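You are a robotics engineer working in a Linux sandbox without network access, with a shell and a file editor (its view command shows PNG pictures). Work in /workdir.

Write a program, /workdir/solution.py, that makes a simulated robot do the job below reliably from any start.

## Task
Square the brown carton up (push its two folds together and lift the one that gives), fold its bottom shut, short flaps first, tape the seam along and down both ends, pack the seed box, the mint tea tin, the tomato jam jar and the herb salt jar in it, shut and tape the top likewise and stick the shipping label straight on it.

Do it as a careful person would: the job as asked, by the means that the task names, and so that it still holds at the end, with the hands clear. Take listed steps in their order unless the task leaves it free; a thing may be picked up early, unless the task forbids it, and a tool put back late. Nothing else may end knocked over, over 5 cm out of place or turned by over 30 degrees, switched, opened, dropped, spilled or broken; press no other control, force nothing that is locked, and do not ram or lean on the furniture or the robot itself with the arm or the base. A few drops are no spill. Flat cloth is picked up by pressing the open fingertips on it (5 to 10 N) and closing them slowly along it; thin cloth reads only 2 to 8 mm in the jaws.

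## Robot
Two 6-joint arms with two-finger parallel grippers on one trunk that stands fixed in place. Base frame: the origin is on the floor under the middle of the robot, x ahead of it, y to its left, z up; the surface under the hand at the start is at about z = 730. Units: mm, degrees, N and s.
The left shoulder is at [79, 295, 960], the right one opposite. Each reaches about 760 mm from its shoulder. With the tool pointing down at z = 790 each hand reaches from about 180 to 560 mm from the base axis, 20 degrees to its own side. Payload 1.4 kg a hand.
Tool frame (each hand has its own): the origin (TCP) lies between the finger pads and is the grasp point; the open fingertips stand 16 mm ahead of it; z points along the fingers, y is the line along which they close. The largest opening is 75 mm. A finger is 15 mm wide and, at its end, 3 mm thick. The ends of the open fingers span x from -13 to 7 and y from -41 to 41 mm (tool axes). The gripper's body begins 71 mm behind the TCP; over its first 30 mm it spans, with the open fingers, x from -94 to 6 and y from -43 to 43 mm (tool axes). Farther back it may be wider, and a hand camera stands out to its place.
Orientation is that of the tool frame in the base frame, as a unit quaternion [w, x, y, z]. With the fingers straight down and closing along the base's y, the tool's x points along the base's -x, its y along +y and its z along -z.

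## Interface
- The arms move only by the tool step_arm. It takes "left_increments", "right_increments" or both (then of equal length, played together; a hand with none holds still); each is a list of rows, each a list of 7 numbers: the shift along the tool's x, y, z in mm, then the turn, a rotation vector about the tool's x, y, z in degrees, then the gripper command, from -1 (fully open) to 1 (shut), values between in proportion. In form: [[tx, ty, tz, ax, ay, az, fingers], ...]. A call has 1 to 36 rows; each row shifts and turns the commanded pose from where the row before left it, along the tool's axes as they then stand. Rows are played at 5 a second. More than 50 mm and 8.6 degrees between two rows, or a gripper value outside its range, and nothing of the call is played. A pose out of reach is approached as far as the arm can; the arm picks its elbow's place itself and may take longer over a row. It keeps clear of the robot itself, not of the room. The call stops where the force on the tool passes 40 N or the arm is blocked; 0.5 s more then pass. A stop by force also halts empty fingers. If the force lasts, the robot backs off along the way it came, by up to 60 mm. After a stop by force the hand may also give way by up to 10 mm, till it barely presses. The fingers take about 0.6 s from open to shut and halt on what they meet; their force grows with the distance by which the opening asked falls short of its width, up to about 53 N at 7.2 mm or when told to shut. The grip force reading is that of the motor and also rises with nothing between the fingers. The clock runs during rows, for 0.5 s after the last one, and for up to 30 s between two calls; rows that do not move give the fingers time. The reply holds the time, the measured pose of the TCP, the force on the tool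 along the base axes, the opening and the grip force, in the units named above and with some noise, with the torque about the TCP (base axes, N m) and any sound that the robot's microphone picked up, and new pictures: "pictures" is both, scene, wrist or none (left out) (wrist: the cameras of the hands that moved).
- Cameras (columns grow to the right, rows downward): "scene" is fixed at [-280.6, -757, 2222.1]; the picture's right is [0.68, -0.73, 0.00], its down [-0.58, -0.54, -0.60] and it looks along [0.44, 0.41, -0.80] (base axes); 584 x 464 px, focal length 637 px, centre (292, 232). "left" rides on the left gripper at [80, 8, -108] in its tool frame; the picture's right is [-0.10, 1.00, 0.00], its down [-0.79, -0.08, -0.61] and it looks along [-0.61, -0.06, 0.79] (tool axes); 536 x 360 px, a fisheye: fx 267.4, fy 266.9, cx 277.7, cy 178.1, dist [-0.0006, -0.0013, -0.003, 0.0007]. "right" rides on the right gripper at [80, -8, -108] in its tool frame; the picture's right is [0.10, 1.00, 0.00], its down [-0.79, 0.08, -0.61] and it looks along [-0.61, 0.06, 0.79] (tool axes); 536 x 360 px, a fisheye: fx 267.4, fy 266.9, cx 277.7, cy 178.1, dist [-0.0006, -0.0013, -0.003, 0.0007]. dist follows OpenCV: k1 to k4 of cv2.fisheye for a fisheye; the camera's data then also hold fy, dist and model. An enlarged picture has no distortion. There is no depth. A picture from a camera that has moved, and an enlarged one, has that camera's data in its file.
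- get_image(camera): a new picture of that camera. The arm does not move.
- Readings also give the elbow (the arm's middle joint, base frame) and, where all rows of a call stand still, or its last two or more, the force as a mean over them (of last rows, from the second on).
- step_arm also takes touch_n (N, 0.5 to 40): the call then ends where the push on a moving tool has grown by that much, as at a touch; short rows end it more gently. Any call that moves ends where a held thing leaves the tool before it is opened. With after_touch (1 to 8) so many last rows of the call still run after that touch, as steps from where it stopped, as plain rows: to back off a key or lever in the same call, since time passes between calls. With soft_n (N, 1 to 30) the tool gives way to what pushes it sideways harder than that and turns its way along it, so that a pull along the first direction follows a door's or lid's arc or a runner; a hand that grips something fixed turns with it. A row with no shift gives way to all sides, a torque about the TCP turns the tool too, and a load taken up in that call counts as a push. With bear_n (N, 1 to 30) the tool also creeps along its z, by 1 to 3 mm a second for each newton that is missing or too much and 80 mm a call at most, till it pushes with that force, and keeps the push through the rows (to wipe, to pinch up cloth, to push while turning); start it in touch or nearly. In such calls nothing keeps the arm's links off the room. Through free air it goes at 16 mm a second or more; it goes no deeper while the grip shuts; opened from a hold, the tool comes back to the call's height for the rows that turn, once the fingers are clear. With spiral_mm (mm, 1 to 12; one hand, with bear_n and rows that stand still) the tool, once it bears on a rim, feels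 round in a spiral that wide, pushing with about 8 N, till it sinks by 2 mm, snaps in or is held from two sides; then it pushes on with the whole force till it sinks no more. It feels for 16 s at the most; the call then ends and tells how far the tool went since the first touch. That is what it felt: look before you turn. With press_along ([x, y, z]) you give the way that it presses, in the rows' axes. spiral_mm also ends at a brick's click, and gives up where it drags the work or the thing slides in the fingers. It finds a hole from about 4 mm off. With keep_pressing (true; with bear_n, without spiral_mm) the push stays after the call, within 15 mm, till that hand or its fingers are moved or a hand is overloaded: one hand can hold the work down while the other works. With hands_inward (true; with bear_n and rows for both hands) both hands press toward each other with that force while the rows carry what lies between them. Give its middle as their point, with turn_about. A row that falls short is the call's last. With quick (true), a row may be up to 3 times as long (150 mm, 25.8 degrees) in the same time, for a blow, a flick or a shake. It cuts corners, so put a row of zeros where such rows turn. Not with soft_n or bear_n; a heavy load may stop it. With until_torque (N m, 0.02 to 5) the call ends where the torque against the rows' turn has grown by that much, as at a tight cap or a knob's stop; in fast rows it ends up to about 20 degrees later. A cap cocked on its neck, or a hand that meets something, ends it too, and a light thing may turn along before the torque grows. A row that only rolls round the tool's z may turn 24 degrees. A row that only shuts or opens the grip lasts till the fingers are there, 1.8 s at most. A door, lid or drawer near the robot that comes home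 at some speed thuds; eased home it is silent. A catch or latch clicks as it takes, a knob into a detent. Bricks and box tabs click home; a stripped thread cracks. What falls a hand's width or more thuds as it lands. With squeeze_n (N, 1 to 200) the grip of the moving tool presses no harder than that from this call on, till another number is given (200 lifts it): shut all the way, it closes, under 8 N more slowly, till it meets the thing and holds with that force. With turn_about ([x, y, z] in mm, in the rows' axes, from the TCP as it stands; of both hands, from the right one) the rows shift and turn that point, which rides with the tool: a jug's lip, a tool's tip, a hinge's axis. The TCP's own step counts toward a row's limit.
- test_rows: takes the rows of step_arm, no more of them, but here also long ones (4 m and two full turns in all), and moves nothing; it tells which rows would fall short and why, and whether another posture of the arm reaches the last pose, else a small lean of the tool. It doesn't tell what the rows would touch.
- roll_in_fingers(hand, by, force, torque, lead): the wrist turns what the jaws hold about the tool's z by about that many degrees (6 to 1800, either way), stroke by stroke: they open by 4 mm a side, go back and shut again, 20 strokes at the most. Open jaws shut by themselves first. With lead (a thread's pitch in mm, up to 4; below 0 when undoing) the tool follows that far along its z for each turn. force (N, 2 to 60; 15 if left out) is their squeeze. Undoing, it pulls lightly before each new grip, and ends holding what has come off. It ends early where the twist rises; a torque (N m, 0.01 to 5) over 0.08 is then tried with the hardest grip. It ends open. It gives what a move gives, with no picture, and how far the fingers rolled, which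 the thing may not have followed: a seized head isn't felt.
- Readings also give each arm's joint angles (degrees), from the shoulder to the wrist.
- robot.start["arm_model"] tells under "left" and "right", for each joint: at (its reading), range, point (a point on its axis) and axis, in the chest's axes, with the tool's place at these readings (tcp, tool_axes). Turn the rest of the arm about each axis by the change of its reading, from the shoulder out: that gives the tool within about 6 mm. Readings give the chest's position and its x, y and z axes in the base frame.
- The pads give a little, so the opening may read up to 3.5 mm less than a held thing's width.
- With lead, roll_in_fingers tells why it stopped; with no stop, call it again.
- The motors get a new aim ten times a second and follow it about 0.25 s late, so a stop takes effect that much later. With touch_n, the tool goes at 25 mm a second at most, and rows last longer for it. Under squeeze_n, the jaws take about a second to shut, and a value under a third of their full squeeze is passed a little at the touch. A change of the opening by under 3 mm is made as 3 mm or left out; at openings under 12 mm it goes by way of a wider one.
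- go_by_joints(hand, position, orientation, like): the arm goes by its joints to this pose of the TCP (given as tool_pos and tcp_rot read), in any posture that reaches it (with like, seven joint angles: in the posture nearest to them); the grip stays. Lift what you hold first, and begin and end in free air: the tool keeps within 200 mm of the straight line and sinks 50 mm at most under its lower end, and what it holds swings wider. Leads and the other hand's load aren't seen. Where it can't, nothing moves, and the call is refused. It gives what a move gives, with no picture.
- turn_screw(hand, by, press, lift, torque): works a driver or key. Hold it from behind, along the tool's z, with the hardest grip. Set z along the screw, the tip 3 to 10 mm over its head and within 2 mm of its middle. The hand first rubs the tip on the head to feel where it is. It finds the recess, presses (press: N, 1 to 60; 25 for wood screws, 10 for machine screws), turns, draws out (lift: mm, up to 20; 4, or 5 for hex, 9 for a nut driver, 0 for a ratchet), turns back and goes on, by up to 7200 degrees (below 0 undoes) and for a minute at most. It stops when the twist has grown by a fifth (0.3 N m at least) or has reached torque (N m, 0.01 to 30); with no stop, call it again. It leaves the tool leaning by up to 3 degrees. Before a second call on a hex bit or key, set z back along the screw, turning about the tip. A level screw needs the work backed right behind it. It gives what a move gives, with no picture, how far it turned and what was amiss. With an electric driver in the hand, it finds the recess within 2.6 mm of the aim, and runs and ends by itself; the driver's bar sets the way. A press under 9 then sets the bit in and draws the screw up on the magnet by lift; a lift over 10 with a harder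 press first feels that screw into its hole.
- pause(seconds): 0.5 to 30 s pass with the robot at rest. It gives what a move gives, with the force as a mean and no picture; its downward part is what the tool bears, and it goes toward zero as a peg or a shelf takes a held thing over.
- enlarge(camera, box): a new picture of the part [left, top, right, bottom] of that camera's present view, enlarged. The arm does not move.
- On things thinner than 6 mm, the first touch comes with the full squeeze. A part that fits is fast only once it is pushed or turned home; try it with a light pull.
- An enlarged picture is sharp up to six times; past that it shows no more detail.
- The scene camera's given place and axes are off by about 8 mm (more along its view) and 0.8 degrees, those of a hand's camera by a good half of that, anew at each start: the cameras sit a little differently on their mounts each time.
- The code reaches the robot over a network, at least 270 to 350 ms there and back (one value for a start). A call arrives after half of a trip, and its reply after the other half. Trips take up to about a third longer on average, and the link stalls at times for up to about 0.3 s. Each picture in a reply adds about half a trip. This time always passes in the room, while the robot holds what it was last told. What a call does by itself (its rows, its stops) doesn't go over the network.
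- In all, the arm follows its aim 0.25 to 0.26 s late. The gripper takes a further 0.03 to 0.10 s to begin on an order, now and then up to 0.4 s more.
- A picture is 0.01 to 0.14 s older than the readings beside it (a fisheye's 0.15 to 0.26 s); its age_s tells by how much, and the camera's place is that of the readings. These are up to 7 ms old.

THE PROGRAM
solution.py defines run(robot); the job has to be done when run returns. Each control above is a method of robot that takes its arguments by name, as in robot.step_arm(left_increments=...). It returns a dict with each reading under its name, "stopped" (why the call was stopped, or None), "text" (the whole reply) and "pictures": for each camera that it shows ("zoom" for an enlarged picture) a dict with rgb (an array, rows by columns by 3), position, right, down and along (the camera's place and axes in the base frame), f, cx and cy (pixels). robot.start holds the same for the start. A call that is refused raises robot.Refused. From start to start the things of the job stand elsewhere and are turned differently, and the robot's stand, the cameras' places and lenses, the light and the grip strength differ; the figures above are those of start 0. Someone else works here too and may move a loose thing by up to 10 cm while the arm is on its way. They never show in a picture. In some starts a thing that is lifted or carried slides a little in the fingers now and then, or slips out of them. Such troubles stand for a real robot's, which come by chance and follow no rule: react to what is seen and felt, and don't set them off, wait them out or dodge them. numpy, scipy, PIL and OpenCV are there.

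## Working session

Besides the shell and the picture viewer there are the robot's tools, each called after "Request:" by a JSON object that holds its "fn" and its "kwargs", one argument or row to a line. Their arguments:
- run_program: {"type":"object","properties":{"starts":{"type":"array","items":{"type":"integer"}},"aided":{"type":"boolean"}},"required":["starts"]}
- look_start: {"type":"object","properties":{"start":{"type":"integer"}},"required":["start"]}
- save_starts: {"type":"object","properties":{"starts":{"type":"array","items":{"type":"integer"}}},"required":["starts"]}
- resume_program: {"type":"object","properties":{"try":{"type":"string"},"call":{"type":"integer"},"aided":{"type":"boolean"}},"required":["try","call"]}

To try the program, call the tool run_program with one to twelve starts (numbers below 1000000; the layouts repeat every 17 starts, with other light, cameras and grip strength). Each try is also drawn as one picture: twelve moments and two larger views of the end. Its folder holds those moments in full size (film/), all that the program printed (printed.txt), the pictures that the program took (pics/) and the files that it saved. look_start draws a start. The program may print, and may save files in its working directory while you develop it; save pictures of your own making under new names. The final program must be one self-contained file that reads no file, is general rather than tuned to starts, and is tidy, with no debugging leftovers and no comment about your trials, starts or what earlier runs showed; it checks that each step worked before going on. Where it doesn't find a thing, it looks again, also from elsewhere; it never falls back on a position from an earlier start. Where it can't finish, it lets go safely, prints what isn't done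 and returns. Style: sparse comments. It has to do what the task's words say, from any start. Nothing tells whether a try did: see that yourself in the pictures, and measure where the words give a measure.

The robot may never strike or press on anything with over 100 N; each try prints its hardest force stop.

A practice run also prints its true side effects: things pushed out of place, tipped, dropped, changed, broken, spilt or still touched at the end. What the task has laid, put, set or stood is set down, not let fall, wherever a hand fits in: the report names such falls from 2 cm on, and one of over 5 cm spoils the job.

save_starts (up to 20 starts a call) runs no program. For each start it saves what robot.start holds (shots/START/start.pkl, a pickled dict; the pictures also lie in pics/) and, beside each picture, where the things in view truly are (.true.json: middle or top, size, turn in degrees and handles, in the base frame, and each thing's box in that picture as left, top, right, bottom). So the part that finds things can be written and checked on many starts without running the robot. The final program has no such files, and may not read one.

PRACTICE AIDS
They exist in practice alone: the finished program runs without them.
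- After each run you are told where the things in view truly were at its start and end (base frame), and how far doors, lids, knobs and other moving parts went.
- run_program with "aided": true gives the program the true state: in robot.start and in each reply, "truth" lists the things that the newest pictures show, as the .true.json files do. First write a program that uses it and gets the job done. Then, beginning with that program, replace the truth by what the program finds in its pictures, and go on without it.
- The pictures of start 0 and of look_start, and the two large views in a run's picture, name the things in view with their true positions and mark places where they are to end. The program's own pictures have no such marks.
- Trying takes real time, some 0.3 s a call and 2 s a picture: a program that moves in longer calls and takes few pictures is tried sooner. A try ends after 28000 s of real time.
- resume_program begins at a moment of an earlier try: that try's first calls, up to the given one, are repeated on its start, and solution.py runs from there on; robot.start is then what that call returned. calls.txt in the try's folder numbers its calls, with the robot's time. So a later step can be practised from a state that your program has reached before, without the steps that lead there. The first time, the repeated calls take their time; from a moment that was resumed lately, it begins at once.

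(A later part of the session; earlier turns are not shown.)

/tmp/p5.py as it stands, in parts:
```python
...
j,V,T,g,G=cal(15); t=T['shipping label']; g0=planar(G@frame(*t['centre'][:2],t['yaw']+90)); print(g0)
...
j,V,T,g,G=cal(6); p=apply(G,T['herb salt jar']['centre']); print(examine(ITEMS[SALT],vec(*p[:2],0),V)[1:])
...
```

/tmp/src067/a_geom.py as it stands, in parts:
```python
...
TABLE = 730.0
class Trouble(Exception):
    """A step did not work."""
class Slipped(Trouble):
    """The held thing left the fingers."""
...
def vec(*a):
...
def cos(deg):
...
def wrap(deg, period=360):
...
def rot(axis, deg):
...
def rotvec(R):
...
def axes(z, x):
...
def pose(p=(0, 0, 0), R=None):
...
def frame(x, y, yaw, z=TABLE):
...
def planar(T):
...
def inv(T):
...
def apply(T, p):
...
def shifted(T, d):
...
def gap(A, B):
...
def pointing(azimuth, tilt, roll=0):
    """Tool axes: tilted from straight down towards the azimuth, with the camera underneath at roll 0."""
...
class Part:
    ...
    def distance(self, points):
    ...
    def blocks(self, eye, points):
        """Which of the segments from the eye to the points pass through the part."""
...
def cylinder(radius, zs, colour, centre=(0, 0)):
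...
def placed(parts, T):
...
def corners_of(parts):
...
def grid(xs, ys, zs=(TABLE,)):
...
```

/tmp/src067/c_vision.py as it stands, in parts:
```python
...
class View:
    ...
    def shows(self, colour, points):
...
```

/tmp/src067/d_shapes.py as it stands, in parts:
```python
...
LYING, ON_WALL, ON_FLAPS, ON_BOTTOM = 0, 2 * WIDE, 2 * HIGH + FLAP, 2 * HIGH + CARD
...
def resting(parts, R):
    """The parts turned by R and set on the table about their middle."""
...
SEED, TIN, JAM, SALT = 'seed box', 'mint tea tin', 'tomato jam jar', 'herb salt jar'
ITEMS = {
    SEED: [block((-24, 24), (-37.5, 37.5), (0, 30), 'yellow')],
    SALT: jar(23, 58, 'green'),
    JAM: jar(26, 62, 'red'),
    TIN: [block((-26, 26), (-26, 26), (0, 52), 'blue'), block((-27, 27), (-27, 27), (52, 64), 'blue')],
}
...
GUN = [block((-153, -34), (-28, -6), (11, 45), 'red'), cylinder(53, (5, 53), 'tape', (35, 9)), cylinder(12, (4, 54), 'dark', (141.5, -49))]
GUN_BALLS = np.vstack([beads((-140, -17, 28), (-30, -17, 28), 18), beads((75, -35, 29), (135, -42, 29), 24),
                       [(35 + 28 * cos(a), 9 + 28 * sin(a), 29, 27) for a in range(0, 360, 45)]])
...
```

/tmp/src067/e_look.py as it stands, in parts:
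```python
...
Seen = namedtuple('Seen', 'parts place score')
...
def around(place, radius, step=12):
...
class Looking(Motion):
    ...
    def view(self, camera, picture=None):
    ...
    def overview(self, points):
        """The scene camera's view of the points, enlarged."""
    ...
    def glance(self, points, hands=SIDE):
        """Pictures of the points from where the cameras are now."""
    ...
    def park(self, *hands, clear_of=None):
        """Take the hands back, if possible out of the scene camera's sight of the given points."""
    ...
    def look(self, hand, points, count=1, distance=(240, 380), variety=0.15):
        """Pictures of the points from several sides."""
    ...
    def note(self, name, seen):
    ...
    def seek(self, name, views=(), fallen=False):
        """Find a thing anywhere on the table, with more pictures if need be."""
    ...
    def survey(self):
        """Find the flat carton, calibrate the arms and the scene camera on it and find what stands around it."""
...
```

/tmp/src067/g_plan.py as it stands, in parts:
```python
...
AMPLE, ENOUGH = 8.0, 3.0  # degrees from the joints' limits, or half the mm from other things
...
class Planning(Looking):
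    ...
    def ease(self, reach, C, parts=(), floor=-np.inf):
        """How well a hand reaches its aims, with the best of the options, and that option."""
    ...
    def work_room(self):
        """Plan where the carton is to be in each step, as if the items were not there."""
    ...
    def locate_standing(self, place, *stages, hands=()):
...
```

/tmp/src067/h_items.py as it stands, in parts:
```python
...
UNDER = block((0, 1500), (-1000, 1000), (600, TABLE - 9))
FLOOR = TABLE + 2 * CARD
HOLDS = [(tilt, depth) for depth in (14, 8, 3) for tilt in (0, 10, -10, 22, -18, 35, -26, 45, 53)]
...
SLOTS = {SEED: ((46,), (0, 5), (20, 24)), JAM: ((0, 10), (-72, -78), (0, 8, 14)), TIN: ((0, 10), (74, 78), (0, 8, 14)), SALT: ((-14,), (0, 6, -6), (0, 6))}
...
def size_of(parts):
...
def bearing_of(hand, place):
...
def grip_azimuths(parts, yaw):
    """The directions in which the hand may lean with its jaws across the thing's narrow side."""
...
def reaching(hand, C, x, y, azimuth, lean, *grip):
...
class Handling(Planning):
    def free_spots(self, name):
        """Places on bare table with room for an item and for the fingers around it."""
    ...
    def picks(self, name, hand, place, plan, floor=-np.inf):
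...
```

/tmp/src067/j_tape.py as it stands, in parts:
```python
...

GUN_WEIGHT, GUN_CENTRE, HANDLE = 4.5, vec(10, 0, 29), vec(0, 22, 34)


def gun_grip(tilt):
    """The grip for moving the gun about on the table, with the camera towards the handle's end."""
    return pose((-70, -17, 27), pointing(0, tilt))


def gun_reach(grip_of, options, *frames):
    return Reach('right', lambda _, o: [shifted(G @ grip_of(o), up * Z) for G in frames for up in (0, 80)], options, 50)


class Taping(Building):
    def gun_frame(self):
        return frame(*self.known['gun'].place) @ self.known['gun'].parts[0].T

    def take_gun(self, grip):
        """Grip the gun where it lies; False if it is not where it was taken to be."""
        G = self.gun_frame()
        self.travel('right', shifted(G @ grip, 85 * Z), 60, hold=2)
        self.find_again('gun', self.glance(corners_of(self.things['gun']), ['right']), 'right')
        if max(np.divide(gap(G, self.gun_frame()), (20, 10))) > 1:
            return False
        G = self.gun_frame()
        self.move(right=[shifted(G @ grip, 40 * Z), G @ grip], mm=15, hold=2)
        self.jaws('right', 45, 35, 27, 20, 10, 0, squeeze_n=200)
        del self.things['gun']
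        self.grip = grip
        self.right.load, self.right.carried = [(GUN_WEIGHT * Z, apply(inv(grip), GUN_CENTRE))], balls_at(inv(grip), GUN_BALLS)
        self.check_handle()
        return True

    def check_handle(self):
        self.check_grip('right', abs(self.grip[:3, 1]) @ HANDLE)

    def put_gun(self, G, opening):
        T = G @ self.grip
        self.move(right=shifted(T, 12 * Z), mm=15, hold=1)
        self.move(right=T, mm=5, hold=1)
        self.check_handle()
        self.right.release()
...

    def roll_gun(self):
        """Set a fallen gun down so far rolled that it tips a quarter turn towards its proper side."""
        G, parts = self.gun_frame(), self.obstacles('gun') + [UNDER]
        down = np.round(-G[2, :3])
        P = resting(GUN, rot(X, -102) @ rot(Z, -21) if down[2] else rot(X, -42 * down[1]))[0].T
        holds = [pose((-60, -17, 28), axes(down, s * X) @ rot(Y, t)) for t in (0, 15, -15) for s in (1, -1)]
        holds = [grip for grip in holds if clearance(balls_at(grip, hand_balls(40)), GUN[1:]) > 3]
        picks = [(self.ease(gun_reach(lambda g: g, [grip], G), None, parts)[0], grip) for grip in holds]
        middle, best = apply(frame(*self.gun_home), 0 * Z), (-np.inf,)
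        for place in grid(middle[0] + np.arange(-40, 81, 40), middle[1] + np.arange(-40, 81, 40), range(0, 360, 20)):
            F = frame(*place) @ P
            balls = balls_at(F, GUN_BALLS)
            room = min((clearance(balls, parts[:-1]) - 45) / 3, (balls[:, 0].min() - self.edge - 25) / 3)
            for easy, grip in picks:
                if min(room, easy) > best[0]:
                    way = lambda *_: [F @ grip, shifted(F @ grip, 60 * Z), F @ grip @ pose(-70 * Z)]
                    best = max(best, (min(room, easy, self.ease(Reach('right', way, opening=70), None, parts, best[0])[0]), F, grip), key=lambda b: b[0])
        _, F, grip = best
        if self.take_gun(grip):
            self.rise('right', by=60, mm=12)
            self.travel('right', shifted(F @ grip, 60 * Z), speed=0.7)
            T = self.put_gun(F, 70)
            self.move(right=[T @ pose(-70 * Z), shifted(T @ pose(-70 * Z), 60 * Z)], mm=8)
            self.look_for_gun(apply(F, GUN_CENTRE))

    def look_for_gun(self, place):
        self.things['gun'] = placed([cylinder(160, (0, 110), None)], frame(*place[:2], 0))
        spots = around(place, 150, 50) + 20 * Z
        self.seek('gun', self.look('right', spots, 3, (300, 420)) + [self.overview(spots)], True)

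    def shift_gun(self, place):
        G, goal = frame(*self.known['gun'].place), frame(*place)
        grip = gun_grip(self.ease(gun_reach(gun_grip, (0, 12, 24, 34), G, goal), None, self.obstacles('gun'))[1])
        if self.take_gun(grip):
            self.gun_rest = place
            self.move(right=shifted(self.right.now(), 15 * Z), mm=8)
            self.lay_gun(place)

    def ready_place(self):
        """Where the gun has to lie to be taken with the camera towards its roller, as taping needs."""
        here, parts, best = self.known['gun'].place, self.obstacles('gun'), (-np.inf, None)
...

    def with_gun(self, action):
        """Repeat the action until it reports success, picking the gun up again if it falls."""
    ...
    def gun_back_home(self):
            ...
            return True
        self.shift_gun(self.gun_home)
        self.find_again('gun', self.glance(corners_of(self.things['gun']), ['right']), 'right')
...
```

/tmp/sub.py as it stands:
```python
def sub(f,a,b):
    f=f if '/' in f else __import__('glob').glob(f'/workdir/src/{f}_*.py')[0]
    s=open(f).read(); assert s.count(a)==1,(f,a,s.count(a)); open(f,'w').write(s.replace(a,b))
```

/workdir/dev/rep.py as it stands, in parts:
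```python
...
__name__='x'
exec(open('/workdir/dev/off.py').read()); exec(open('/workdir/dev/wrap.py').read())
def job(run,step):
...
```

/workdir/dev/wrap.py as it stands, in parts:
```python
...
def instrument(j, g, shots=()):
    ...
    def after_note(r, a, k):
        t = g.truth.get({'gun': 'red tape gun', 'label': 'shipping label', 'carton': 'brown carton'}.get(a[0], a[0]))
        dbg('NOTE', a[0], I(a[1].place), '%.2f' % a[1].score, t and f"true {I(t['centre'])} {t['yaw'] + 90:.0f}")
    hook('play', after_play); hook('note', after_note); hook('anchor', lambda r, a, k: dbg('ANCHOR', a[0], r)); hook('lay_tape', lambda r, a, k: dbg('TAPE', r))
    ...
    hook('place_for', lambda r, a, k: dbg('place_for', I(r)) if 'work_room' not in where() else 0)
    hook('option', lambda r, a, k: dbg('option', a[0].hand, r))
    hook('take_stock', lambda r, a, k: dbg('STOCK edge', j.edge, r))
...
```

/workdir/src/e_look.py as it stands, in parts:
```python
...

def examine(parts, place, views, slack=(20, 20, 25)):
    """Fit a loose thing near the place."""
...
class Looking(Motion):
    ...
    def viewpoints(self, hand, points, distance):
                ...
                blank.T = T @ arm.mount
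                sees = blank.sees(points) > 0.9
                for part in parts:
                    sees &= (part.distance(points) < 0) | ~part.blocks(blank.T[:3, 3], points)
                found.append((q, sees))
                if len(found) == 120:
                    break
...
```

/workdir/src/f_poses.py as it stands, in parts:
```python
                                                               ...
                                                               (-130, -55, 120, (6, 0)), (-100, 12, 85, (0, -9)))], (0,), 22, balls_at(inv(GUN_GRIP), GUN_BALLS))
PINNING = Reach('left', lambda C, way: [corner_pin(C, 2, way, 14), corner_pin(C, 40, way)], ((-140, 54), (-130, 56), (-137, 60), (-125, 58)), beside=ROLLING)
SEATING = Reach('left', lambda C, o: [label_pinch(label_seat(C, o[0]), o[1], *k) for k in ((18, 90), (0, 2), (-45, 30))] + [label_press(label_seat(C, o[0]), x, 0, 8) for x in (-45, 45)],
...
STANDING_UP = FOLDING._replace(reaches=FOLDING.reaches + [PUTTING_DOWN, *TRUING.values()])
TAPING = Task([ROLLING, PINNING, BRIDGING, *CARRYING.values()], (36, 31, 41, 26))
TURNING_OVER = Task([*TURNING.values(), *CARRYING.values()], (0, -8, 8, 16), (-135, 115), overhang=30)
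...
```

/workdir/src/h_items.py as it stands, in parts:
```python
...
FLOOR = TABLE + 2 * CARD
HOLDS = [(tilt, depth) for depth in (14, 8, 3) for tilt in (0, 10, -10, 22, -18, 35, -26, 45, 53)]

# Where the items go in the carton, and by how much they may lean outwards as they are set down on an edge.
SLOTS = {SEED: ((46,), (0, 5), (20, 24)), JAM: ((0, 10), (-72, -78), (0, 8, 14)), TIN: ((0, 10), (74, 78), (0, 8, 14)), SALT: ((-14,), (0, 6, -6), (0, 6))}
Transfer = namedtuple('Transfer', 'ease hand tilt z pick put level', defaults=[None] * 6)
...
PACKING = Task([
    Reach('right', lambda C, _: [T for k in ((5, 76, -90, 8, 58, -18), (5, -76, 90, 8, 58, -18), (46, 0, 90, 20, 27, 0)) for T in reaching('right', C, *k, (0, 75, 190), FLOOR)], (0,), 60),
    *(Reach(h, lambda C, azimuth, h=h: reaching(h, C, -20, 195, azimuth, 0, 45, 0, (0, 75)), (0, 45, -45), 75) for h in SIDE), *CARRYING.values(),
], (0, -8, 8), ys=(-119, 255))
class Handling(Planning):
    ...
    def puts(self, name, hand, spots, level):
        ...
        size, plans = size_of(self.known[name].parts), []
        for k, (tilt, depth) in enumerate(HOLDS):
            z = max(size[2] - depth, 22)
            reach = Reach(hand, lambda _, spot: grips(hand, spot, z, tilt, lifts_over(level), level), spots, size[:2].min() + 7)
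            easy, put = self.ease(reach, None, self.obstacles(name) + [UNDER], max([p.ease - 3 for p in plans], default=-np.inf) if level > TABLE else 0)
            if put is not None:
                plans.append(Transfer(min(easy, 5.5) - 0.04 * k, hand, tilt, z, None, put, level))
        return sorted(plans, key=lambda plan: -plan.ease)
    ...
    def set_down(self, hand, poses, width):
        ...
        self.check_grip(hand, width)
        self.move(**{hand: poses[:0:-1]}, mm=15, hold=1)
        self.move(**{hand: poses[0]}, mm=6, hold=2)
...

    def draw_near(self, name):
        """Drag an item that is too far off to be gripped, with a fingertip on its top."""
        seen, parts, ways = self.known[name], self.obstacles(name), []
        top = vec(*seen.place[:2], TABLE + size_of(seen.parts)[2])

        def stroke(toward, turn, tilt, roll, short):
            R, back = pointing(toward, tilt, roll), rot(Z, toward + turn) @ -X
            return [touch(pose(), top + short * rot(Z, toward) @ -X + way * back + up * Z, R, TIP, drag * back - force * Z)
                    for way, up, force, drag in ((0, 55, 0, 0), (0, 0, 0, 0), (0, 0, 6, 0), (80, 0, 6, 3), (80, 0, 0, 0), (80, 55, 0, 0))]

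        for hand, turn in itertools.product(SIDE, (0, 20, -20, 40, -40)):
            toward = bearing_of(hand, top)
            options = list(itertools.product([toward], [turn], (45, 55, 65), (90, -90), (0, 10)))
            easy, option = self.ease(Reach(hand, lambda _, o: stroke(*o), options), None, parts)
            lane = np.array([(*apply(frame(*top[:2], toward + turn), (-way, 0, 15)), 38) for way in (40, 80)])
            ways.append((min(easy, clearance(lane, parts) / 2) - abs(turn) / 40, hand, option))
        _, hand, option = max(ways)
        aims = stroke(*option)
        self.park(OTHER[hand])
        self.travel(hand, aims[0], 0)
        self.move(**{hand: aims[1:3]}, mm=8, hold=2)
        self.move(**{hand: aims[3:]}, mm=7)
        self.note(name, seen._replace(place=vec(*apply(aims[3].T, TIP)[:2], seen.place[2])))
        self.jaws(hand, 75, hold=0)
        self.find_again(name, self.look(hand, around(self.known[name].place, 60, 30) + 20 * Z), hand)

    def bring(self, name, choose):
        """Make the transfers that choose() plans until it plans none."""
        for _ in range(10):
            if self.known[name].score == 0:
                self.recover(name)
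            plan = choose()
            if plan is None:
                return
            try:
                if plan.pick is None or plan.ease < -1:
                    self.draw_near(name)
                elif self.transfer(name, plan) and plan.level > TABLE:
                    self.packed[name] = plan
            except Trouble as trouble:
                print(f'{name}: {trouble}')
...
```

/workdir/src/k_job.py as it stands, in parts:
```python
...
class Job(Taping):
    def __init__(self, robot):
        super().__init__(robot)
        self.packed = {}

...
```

View /tmp/v.png

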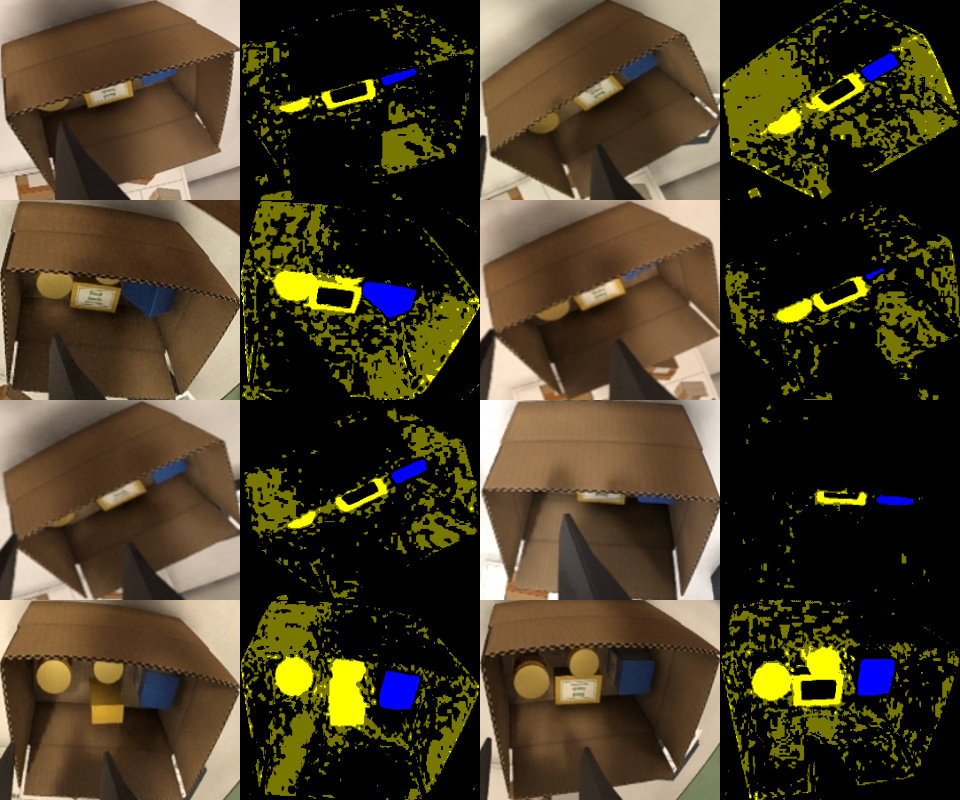

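```bash
cd /workdir; cat >> dev/sub.py <<'E'
def cut(f,a,b,new):
    f=f if '/' in f else __import__('glob').glob(f'/workdir/src/{f}_*.py')[0]
    s=open(f).read(); assert s.count(a)==1,(f,a,s.count(a)); i=s.index(a); k=len(s) if b is None else s.index(b,i); open(f,'w').write(s[:i]+new+s[k:])
E
cp dev/sub.py /tmp/sub.py; cat > /tmp/e2.py <<'E'
exec(open('/tmp/sub.py').read())
sub('f',"((-140, 54), (-130, 56), (-137, 60), (-125, 58))","((-140, 54), (-130, 56), (-137, 60), (-130, 62), (-148, 56))")
sub('f',"(36, 31, 41, 26))","(36, 31, 41, 26, 45))")
# sight
sub('e',"def examine(parts, place, views","""def in_sight(view, points, parts):
    sees = view.sees(points) > 0.9
    for part in parts:
        sees &= (part.distance(points) < 0) | ~part.blocks(view.T[:3, 3], points)
    return sees


def examine(parts, place, views""")
sub('e',"""                sees = blank.sees(points) > 0.9
                for part in parts:
                    sees &= (part.distance(points) < 0) | ~part.blocks(blank.T[:3, 3], points)
                found.append((q, sees))
""","""                found.append((q, in_sight(blank, points, parts)))
""")
# items
sub('h',"HOLDS = [(tilt, depth) for depth in (14, 8, 3) for tilt in (0, 10, -10, 22, -18, 35, -26, 45, 53)]","TILTS = (0, 10, -10, 22, -18, 35, -26, 45, 53)")
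sub('h',"""SLOTS = {SEED: ((46,), (0, 5), (20, 24)), JAM: ((0, 10), (-72, -78), (0, 8, 14)), TIN: ((0, 10), (74, 78), (0, 8, 14)), SALT: ((-14,), (0, 6, -6), (0, 6))}""",
"""SLOTS = {SEED: ((46,), (0,), (20, 24)), TIN: ((-6, 2, -14), (69,), (0, 8, 14)), JAM: ((-6, 2, -14), (-70,), (0, 8, 14)), SALT: ((-14,), (0, 6, -6), (0, 6))}
BESIDE = (-20, 195, 0)  # where both hands reach an item, in the carton's frame""")
sub('h',"((5, 76, -90, 8, 58, -18), (5, -76, 90, 8, 58, -18), (46, 0, 90, 20, 27, 0))","((-6, 69, -90, 8, 56, -18), (-6, -70, 90, 8, 54, -18), (46, 0, 90, 20, 27, 0))")
sub('h',"reaching(h, C, -20, 195, azimuth","reaching(h, C, *BESIDE[:2], azimuth")
sub('h',"""        for k, (tilt, depth) in enumerate(HOLDS):
            z = max(size[2] - depth, 22)
""","""        for k, (z, tilt) in enumerate(itertools.product(np.maximum(size[2] - (14, 8), (22, 27)), TILTS)):
""")
sub('h',"min(easy, 5.5) - 0.04 * k,","min(easy, 5.5 - 2.5 * (tilt > 40)) - 0.04 * k,")
sub('h',"self.move(**{hand: poses[:0:-1]}, mm=15, hold=1)","self.move(**{hand: poses[:0:-1]}, mm=12, hold=1)")
cut('h',"    def draw_near(self, name):",None,'''    def draw_near(self, name):
        """Drag an item that is too far off to be gripped, with a fingertip on its top."""
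        seen, parts, ways = self.known[name], self.obstacles(name), []
        size = size_of(seen.parts)
        top, spare = vec(*seen.place[:2], TABLE + size[2]), np.clip(size[:2].min() / 2 - 0.6 * size[2] - 3, 0, 10)

        def stroke(toward, turn, tilt, roll, short):
            R, back = pointing(toward, tilt, roll), rot(Z, toward + turn) @ -X
            return [touch(pose(), top + short * rot(Z, toward) @ -X + way * back + up * Z, R, TIP, drag * back - force * Z)
                    for way, up, force, drag in ((0, 55, 0, 0), (0, 0, 0, 0), (0, 0, 6, 0), (80, 0, 6, 3), (80, 0, 0, 0), (80, 55, 0, 0))]

        for hand, turn in itertools.product(SIDE, (0, 20, -20, 40, -40)):
            toward = bearing_of(hand, top)
            options = list(itertools.product([toward], [turn], (45, 55, 65), (90, -90), (0, spare)))
            easy, option = self.ease(Reach(hand, lambda _, o: stroke(*o), options), None, parts)
            lane = np.array([(*apply(frame(*top[:2], toward + turn), (-way, 0, 15)), 38) for way in (40, 80)])
            if top[0] - 80 * cos(toward + turn) > self.edge + 45:
                ways.append((min(easy, clearance(lane, parts) / 2) - abs(turn) / 40, hand, option))
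        easy, hand, option = max(ways, default=[-np.inf] * 3)
        if easy < -6:
            return False
        aims = stroke(*option)
        self.park(OTHER[hand])
        self.travel(hand, aims[0], 0)
        self.move(**{hand: aims[1:3]}, mm=8, hold=2)
        self.move(**{hand: aims[3:]}, mm=7)
        self.note(name, seen._replace(place=vec(*apply(aims[3].T, TIP)[:2], seen.place[2])))
        self.jaws(hand, 75, hold=0)
        self.find_again(name, self.look(hand, around(self.known[name].place, 60, 30) + 20 * Z), hand)
        return True

    def bring(self, name, choose):
        """Make the transfers that choose(number of rounds so far) plans, until it plans none or the item is packed."""
        for rounds in range(10):
            if self.known[name].score == 0:
                self.recover(name)
            plan = None if name in self.packed else choose(rounds)
            if plan is None:
                return
            try:
                if plan.ease < -1 and self.draw_near(name):
                    continue
                if plan.ease < -8:
                    break
                if self.transfer(name, plan) and plan.level > TABLE:
                    self.packed.add(name)
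            except Trouble as trouble:
                print(f'{name}: {trouble}')
        raise Trouble(f'the {name} could not be moved')

    def recover(self, name):
        """Find an item that fell."""
        place = self.known[name].place
        if self.top != ON_BOTTOM or np.linalg.norm(place[:2] - self.box[:2]) > 170 or not self.find_inside(name):
            self.seek(name, self.look('left' if place[1] > 0 else 'right', around(place, 120, 40) + 20 * Z, 2), True)

    def find_inside(self, name):
        spots = apply(frame(*self.box[:3], FLOOR), grid(range(-63, 64, 9), range(-99, 100, 9), [30]))
        others = [cylinder(44, (0, 70), None, self.known[n].place[:2], pose(FLOOR * Z)) for n in self.packed]
        spots = spots[np.min([np.ones(len(spots))] + [part.distance(spots) for part in others], 0) > 0]
        colours = ' '.join(part.colour for part in ITEMS[name]).replace('gold', 'yellow')
        self.park('left')
        self.jaws('right', 75, hold=0)
        views = self.look('right', spots, 3, (280, 380), 0.05)
        hits = spots[np.any([in_sight(v, spots, self.things['carton'] + others) & (v.shows(colours, spots)[0] > 0.6) for v in views], 0)]
        if len(hits) < 10:
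            return False
        self.note(name, Seen([cylinder(36, (0, 66), None)], vec(*np.median(hits, 0)[:2], 0), 1))
        self.packed.add(name)
        return True

    def clear_room(self):
        taken = self.work_room()

        def choose(_):
            here, gap_at = self.known[name].place, lambda s: min(spacing(np.array([(*s[:2], TABLE + 30, 0)]), taken), 58)
            better = [s for s in self.free_spots(name) if gap_at(s) > gap_at(here) + 8]
            if clearance(taken, self.things[name]) > 10 or not better:
                return None
            best = sorted(better, key=lambda s: np.linalg.norm(s[:2] - here[:2]) - 20 * gap_at(s))
            spots = [(*s[:2], bearing_of('left', s) + turn) for s in best[:40:2] for turn in (0, 50, -50)]
            return self.with_pick(name, self.puts(name, 'left', spots, TABLE))

        for name in sorted(ITEMS, key=lambda n: -self.known[n].place[1]):
            self.bring(name, choose)

    def hand_over(self, name, packing):
        """The left hand's transfer to a spot from which the right hand can pack the item."""
        offset, beside, rated = grip_azimuths(self.known[name].parts, 0)[0], apply(frame(*self.box[:3]), BESIDE), []
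        for s in sorted(self.free_spots(name), key=lambda s: np.linalg.norm(s - beside))[:150]:
            for azimuth in bearing_of('left', s) + vec(0, 45, -45):
                if sum(easy > 5 for easy, _ in rated) < 24:
                    rated.append((self.picks(name, 'right', (*s[:2], azimuth - offset), packing, 0)[0], (*s[:2], azimuth)))
        least = min(5, max(rated, default=[0])[0] - 1.5)
        return self.with_pick(name, self.puts(name, 'left', [spot for easy, spot in rated if easy > least][:24], TABLE))

    def slots(self, name):
        """Places in the carton for an item: its own ones or, if another item lies there, those with most room."""
        C, (xs, ys, leans) = frame(*self.box[:3]), SLOTS[name]
        others = [part for n in self.packed for part in self.things[n]]
        room = lambda s: clearance(np.array([(*s[:2], FLOOR + 15, 27)]), others)
        spots = [s for s in apply(C, grid(xs, ys)) if room(s) > 0] or sorted(apply(C, grid((-14, 8, 30), range(-70, 71, 14))), key=room)[-4:]
        return [(*s[:2], self.box[2] + side + turn, lean) for lean in leans for turn in (0, 8, -8) for side in (90, -90) for s in spots]

    def pack(self):
        def plan(rounds):
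            plans = self.puts(name, 'right', self.slots(name), FLOOR)
            direct = self.with_pick(name, plans)
            if direct.ease > min(plans[0].ease - 0.7, ENOUGH) - 0.6 * rounds:
                return direct
            passing = self.hand_over(name, plans[0])
            return passing if passing.ease > min(direct.ease, 1) else direct

        def choose(rounds):
            before, chosen = self.box, plan(rounds)
            if chosen.level == FLOOR and distance(self.locate_standing(before), before) > 3:
                return plan(rounds)
            return chosen

        for name in SLOTS:
            self.bring(name, choose)


''')
sub('k',"self.packed = {}","self.packed = set()")
E
python3 /tmp/e2.py; sed -n 95,169p src/a_geom.py
```

```text
def blend(A, B, t):
    return pose(A[:3, 3] + t * (B[:3, 3] - A[:3, 3]), A[:3, :3] @ spin(t * rotvec(A[:3, :3].T @ B[:3, :3])))


def gap(A, B):
    return np.linalg.norm(A[:3, 3] - B[:3, 3]), np.linalg.norm(rotvec(A[:3, :3].T @ B[:3, :3]))


def pointing(azimuth, tilt, roll=0):
    """Tool axes: tilted from straight down towards the azimuth, with the camera underneath at roll 0."""
    return rot(Z, azimuth) @ rot(Y, 180 - tilt) @ rot(Z, roll)


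DOWN = pointing(0, 0)


class Part:
    """A convex prism: a counter-clockwise outline in the xy plane of T, from z0 to z1."""

    def __init__(self, outline, z0, z1, colour, T=None):
        self.outline, self.z0, self.z1, self.colour = np.asarray(outline, float), z0, z1, colour
        self.T = pose() if T is None else T

    def moved(self, T):
        return Part(self.outline, self.z0, self.z1, self.colour, T @ self.T)

    def corners(self):
        return apply(self.T, [(x, y, z) for z in (self.z0, self.z1) for x, y in self.outline])

    @cached_property
    def planes(self):
        along = unit(np.roll(self.outline, -1, 0) - self.outline)
        out = np.c_[along[:, 1], -along[:, 0]]
        normals = np.vstack([np.c_[out, np.zeros(len(out))], -Z, Z]) @ self.T[:3, :3].T
        return normals, np.r_[(out * self.outline).sum(1), -self.z0, self.z1] + normals @ self.T[:3, 3]

    def distance(self, points):
        normals, offsets = self.planes
        d = points @ normals.T - offsets
        side, end = d[:, :-2].max(1), d[:, -2:].max(1)
        return np.where((side > 0) & (end > 0), np.hypot(side, end), np.maximum(side, end))

    def blocks(self, eye, points):
        """Which of the segments from the eye to the points pass through the part."""
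        normals, offsets = self.planes
        slope = (points - eye) @ normals.T
        t = (offsets - normals @ eye) / np.where(abs(slope) < 1e-9, 1e-9, slope)
        enter = np.where(slope < 0, t, 0).max(1)
        return enter < np.where(slope >= 0, t, 1).min(1).clip(max=1)


def block(xs, ys, zs, colour=None, T=None):
    (x0, x1), (y0, y1) = sorted(xs), sorted(ys)
    return Part([(x0, y0), (x1, y0), (x1, y1), (x0, y1)], *sorted(zs), colour, T)


def cylinder(radius, zs, colour, centre=(0, 0)):
    a = np.arange(0, 360, 15)
    return Part(np.c_[cos(a), sin(a)] * radius * 1.005 + centre, *zs, colour)


def placed(parts, T):
    return [p.moved(T) for p in parts]


def corners_of(parts):
    return np.vstack([p.corners() for p in parts])


def grid(xs, ys, zs=(TABLE,)):
    return np.array(list(itertools.product(xs, ys, zs)), float)
```

```bash
cd /workdir; cat > /tmp/e3.py <<'E'
exec(open('/tmp/sub.py').read())
sub('h',"[cylinder(44, (0, 70), None, self.known[n].place[:2], pose(FLOOR * Z)) for n in self.packed]","[cylinder(44, (FLOOR, FLOOR + 70), None, self.known[n].place[:2]) for n in self.packed]")
sub('h',"""        for name in sorted(ITEMS, key=lambda n: -self.known[n].place[1]):
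            self.bring(name, choose)""","""        for name in sorted(ITEMS, key=lambda n: -self.known[n].place[1]):
            with suppress(Trouble):
                self.bring(name, choose)""")
cut('j',"GUN_WEIGHT, GUN_CENTRE","    def check_handle",'''GUN_WEIGHT, GUN_CENTRE, HANDLE = 4.5, vec(10, 0, 29), vec(0, 22, 34)
SHIFTING_GRIPS = [pose((-70, -17, 27), pointing(turn, tilt)) for turn, tilts in ((0, (0, 12, 24, 34)), (180, (0, 12, 24))) for tilt in tilts]
Pick = namedtuple('Pick', 'ease grip lean place', defaults=[None] * 3)


def leaning(G, grip, lean):
    """A grip that leans across the handle to reach farther; as the jaws shut, they roll the gun into line."""
    return shifted(G @ pose(grip[:3, 3], rot(X, lean) @ grip[:3, :3]), abs(lean) / 5 * Z)


class Taping(Building):
    def gun_frame(self):
        return frame(*self.known['gun'].place) @ self.known['gun'].parts[0].T

    def gun_ease(self, T, floor=-np.inf):
        return self.ease(Reach('right', lambda *_: [T, shifted(T, 80 * Z)], opening=50), None, self.obstacles('gun'), floor)[0]

    def gun_pick(self, grip):
        """How well the hand gets at the gun as it lies, leaning no more than it must."""
        G = self.gun_frame()
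        return max((Pick(min(self.gun_ease(leaning(G, grip, lean)), 3.5 - abs(lean) / 14 if lean else AMPLE), grip, lean)
                    for lean in (0, 14, -14, 26, -26, 36, -36)), key=lambda pick: pick.ease)

    def take_gun(self, grip, lean=0):
        """Grip the gun where it lies; False if it is not where it was taken to be."""
        G = self.gun_frame()
        self.travel('right', shifted(leaning(G, grip, lean), 85 * Z), 60, hold=2)
        self.find_again('gun', self.glance(corners_of(self.things['gun']), ['right']), 'right')
        if max(np.divide(gap(G, self.gun_frame()), (20, 10))) > 1:
            return False
        T = leaning(self.gun_frame(), grip, lean)
        self.move(right=[shifted(T, 40 * Z), T], mm=15, hold=2)
        self.jaws('right', 45, 35, 27, 20, 10, 0, squeeze_n=200)
        del self.things['gun']
        self.grip = grip
        self.right.load, self.right.carried = [(GUN_WEIGHT * Z, apply(inv(grip), GUN_CENTRE))], balls_at(inv(grip), GUN_BALLS)
        self.check_handle()
        return True

''')
cut('j',"    def roll_gun(self):","    def with_gun",'''    def roll_gun(self):
        """Set a fallen gun down so far rolled that it tips a quarter turn towards its proper side."""
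        parts, down = self.obstacles('gun') + [UNDER], np.round(-self.gun_frame()[2, :3])
        P = resting(GUN, rot(X, -102) @ rot(Z, -21) if down[2] else rot(X, -42 * down[1]))[0].T
        holds = [pose((-60, -17, 28), axes(down, s * X) @ rot(Y, t)) for t in (0, 15, -15, 30, -30) for s in (1, -1)]
        picks = [self.gun_pick(grip) for grip in holds if clearance(balls_at(grip, hand_balls(40)), GUN[1:]) > 3]
        best = Pick(-np.inf)
        for place in grid(self.gun_home[0] + np.arange(-80, 81, 40), self.gun_home[1] + np.arange(-40, 81, 40), range(0, 360, 20)):
            F = frame(*place) @ P
            balls = balls_at(F, GUN_BALLS)
            room = min((clearance(balls, parts[:-1]) - 45) / 3, (balls[:, 0].min() - self.edge - 25) / 3)
            for pick in picks:
                if min(room, pick.ease) > best.ease:
                    way = lambda *_: [F @ pick.grip, shifted(F @ pick.grip, 60 * Z), F @ pick.grip @ pose(-70 * Z)]
                    easy = min(room, pick.ease, self.ease(Reach('right', way, opening=70), None, parts, best.ease)[0])
                    best = max(best, pick._replace(ease=easy, place=place), key=lambda b: b.ease)
        F = frame(*best.place) @ P
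        if self.take_gun(best.grip, best.lean):
            self.rise('right', by=60, mm=12)
            self.travel('right', shifted(F @ best.grip, 60 * Z), speed=0.7)
            T = self.put_gun(F, 70)
            self.move(right=[T @ pose(-70 * Z), shifted(T @ pose(-70 * Z), 60 * Z)], mm=8)
            self.look_for_gun(apply(F, GUN_CENTRE))

    def look_for_gun(self, place):
        self.things['gun'] = placed([cylinder(160, (0, 110), None)], frame(*place[:2], 0))
        spots = around(place, 150, 50) + 20 * Z
        self.seek('gun', self.look('right', spots, 3, (300, 420)) + [self.overview(spots)], True)

    def shift_gun(self, *places):
        """Move the gun to the first of the places that the hand can reach with one grip."""
        picks = [self.gun_pick(grip) for grip in SHIFTING_GRIPS]
        ways = [pick._replace(ease=min(pick.ease, self.gun_ease(frame(*place) @ pick.grip)) - 5 * k, place=place) for k, place in enumerate(places) for pick in picks]
        _, grip, lean, place = max(ways, key=lambda way: way.ease)
        here = self.known['gun'].place
        if self.take_gun(grip, lean):
            self.gun_rest = place
            if lean or max(np.divide(gap(frame(*here), frame(*place)), (180, 100))) > 1:
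                self.rise('right', by=50, mm=10)
                self.return_gun()
            else:
                self.rise('right', by=15, mm=8)
                self.lay_gun(place)

    def ready_place(self):
        """Where the gun has to lie to be taken with the camera towards its roller, as taping needs."""
        here, parts, best = self.known['gun'].place, self.obstacles('gun'), (-np.inf, None)
        places = [planar(shifted(frame(*self.gun_home) @ frame(-20, 0, yaw - self.gun_home[2], 0) @ pose(20 * X), (dx, dy, 0)))
                  for dx, dy, yaw in grid(range(-150, 91, 30), range(-60, 121, 30), range(0, 81, 8))]
        for place in [here] + sorted(places, key=lambda p: distance(p, here)):
            cost, F = distance(place, here) / 80 + 3 * (place is not here), frame(*place)
            least = min(AMPLE, clearance(balls_at(F, GUN_BALLS), parts) / 3, (place[0] - self.edge - 75) / 3, (place[1] - self.gun_home[1] + 45) / 3)
            for grips in ([GUN_GRIP], SHIFTING_GRIPS[:4])[:1 + (place is not here)]:
                if least - cost > best[0]:
                    least = min(least, max(self.gun_ease(F @ grip, best[0] + cost) for grip in grips))
            best = max(best, (least - cost, place), key=lambda b: b[0])
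        return best[1]

''')
sub('j',"self.shift_gun(self.gun_home)","self.shift_gun(self.gun_home, self.ready_place())")
E
python3 /tmp/e3.py; sed -n '/def ready_place/,/return best/p' /tmp/src067/j_tape.py | head -3; cp /tmp/src067/j_tape.py /tmp/j067.py; time sh dev/dr.sh 13 4
```

```text
    def ready_place(self):
        """Where the gun has to lie to be taken with the camera towards its roller, as taping needs."""
        here, parts, best = self.known['gun'].place, self.obstacles('gun'), (-np.inf, None)
13 clock 1176 cpu 109 translmi |0 slide |1 |2 true_ |3 settl(395,-195,31) |4 settl(395,-195,16) |5 translse transrse translmi transrmi transrto translhe transrhe |6 settl(410,-210,-8) |7 settl(410,-165,31) |8 |9 |10
    open_up:1652/rgun-0 open_up:1653/rgun-6 open_up:1655/rgun-6 
4 clock 1291 cpu 83 translto translse |0 |1 |2 true_ |3 settl(410,-150,36) shift |4 settl(410,-150,16) |5 translse transrse translmi transrmi translto transrto translhe transrhe |6 settl(440,-195,-8) |7 settl(425,-150,31) |8 shift |9 |10
    
real	1m49.591s
user	3m10.307s
sys	0m0.254s
```

```bash
cd /workdir; cat > /tmp/e4.py <<'E'
exec(open('/tmp/sub.py').read())
cut('j',"        ways = [pick._replace(ease=min(pick.ease, self.gun_ease(frame","        here = self.known['gun'].place\n        if self.take_gun",'''        for place in places:
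            easy, grip, lean, _ = max((p._replace(ease=min(p.ease, self.gun_ease(frame(*place) @ p.grip))) for p in picks), key=lambda p: p.ease)
            if easy > -1:
                break
''')
E
python3 /tmp/e4.py; grep -n -B3 -A12 "left the tool" runs/067_start24/dbg.txt | cut -c1-170; grep -n -B3 -A12 "left the tool" runs/067_start26/dbg.txt | cut -c1-170
cat > dev/t_drop.py <<'E'
def run(robot):
    def steps(j):
        rng = np.random.default_rng(int(abs(robot.start['right_force'][0] * 1000 + robot.start['left_tool_pos'][0] * 10)))
        def ready():
            j.survey(); c = j.known['carton'].place; j.gun_home = j.known['gun'].place
            j.top, j.box = ON_FLAPS, vec(np.clip(j.edge + 170, 400, 480), min(c[1] - 100, -130), 37, 90, 47, 87, 50, 87)
            j.park('left')
        def drop():
            play, armed = j.play, [rng.uniform(0.15, 1)]
            def dropping(paths, openings=None, **o):
                if armed and len(j.right.carried) and j.grip is GUN_GRIP and traceback.extract_stack()[-2].name == 'travel':
                    f = armed.pop(); P = paths['right']; k = max(int(f * (len(P) - 4)), 1)
                    play({'right': P[:k + 3]}, {'right': [0] * k + [34]}); dbg('DROP at %.2f' % f)
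                    j.jaws('right', 0, hold=3)
                    raise Slipped('test drop')
                return play(paths, openings, **o)
            j.play = dropping
            try:
                j.with_gun(j.fetch_gun); j.with_gun(j.return_gun); print('ok', end=' ')
            finally:
                j.play = play
        return [('ready', ready)] + [('drop', drop)] * 3 + [('home', partial(j.with_gun, j.gun_back_home))]
    develop(robot, steps=steps)
E
python3 - <<'E'
exec(open('/tmp/sub.py').read())
sub('/workdir/dev/wrap.py',"""dbg('NOTE', a[0], I(a[1].place), '%.2f' % a[1].score,""","""dbg('NOTE', a[0], I(a[1].place), '%.2f' % a[1].score, I(a[1].parts[0].T[2, :3] * 10),""")
sub('/workdir/dev/wrap.py',"    hook('option',","    hook('take_gun', lambda r, a, k: dbg('TAKE', r, I(rotvec(a[0][:3, :3])), a[1:]))\n    hook('option',")
E
sh dev/build.sh dev/t_drop.py
```

```text
212-  197 t600 take_gun:1851<fetch_gun:1947<attempt:1578<with_gun:1938<tape R(471,-565,742) f(-0,0,1) w60 
213-  198 t603 take_gun:1852<fetch_gun:1947<attempt:1578<with_gun:1938<tape R(470,-565,741) f(-1,1,2) w22 
214-ANCHOR right True
215:!! stopped in row 6 (right hand): the held thing left the tool; the commanded pose is now the measured one
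216-  200 t607 fetch_gun:1950<attempt:1578<with_gun:1938<tape:2028 R(475,-557,798) f(-2,0,-0) w0 
217-  201 t608 attempt:1584<with_gun:1938<tape:2028 L(282,352,1018) f(2,-0,1) w24 R(475,-556,800) f(-2,1,0) w24 
218-ANCHOR left False
219-ANCHOR left True
220-  203 t612 attempt:1587<with_gun:1938<tape:2028 L(271,351,1074) f(1,-0,-0) w24 
221-  204 t614 attempt:1587<with_gun:1938<tape:2028 R(485,-564,892) f(-4,3,-1) w24 
222-  205 t615 with_gun:1935<tape:2028 R(482,-562,888) f(1,-1,-1) w60 
223-  206 t616 rise:399<with_gun:1936<tape:2028 R(502,-576,907) f(2,-1,-0) w60 
224-  207 t622 travel:452<look:945<look_for_gun:1905<with_gun:1937<tape:202 R(368,-364,957) f(3,-0,1) w60 
225-  209 t625 travel:452<look:945<look_for_gun:1905<with_gun:1937<tape:202 R(257,-495,903) f(1,-1,1) w60 
226-  211 t629 travel:452<look:945<look_for_gun:1905<with_gun:1937<tape:202 R(334,-611,955) f(-2,2,-1) w60 
227-NOTE gun (470,-525,82) 0.60 None
479-  417 t1243 take_gun:1852<fetch_gun:1947<attempt:1578<with_gun:1938<tape R(490,-596,740) f(-1,0,3) w22 
480-  418 t1245 fetch_gun:1950<attempt:1578<with_gun:1938<tape:2028 R(488,-593,789) f(0,-1,-6) w22 
481-ANCHOR right True
482:!! stopped in row 15 (right hand): the held thing left the tool; the commanded pose is now the measured one
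483-  420 t1250 travel:452<fetch_gun:1953<attempt:1578<with_gun:1938<tape:20 R(624,-526,834) f(1,-0,-1) w0 
484-  421 t1252 attempt:1584<with_gun:1938<tape:2028 R(624,-526,833) f(2,-1,0) w24 
485-  422 t1254 attempt:1587<with_gun:1938<tape:2028 R(599,-529,918) f(1,1,-2) w24 
486-  423 t1256 with_gun:1935<tape:2028 R(598,-529,919) f(4,-2,-0) w60 
487-  424 t1256 rise:399<with_gun:1936<tape:2028 R(601,-531,940) f(-2,2,-1) w60 
488-  425 t1260 travel:452<look:945<look_for_gun:1905<with_gun:1937<tape:202 R(596,-336,930) f(3,0,-0) w60 
489-  427 t1266 travel:452<look:945<look_for_gun:1905<with_gun:1937<tape:202 R(520,-627,890) f(2,-1,1) w60 
490-  429 t1271 travel:452<look:945<look_for_gun:1905<with_gun:1937<tape:202 R(396,-478,857) f(-0,-0,1) w60 
491-NOTE gun (622,-538,63) 0.61 None
492-  432 t1286 travel:452<take_gun:1846<shift_gun:1910<fetch_gun:1946<attem R(521,-567,806) f(-2,1,0) w60 
493-NOTE gun (625,-541,63) 0.48 None
494-  435 t1290 take_gun:1851<shift_gun:1910<fetch_gun:1946<attempt:1578<wit R(523,-570,736) f(-2,1,1) w60 
```

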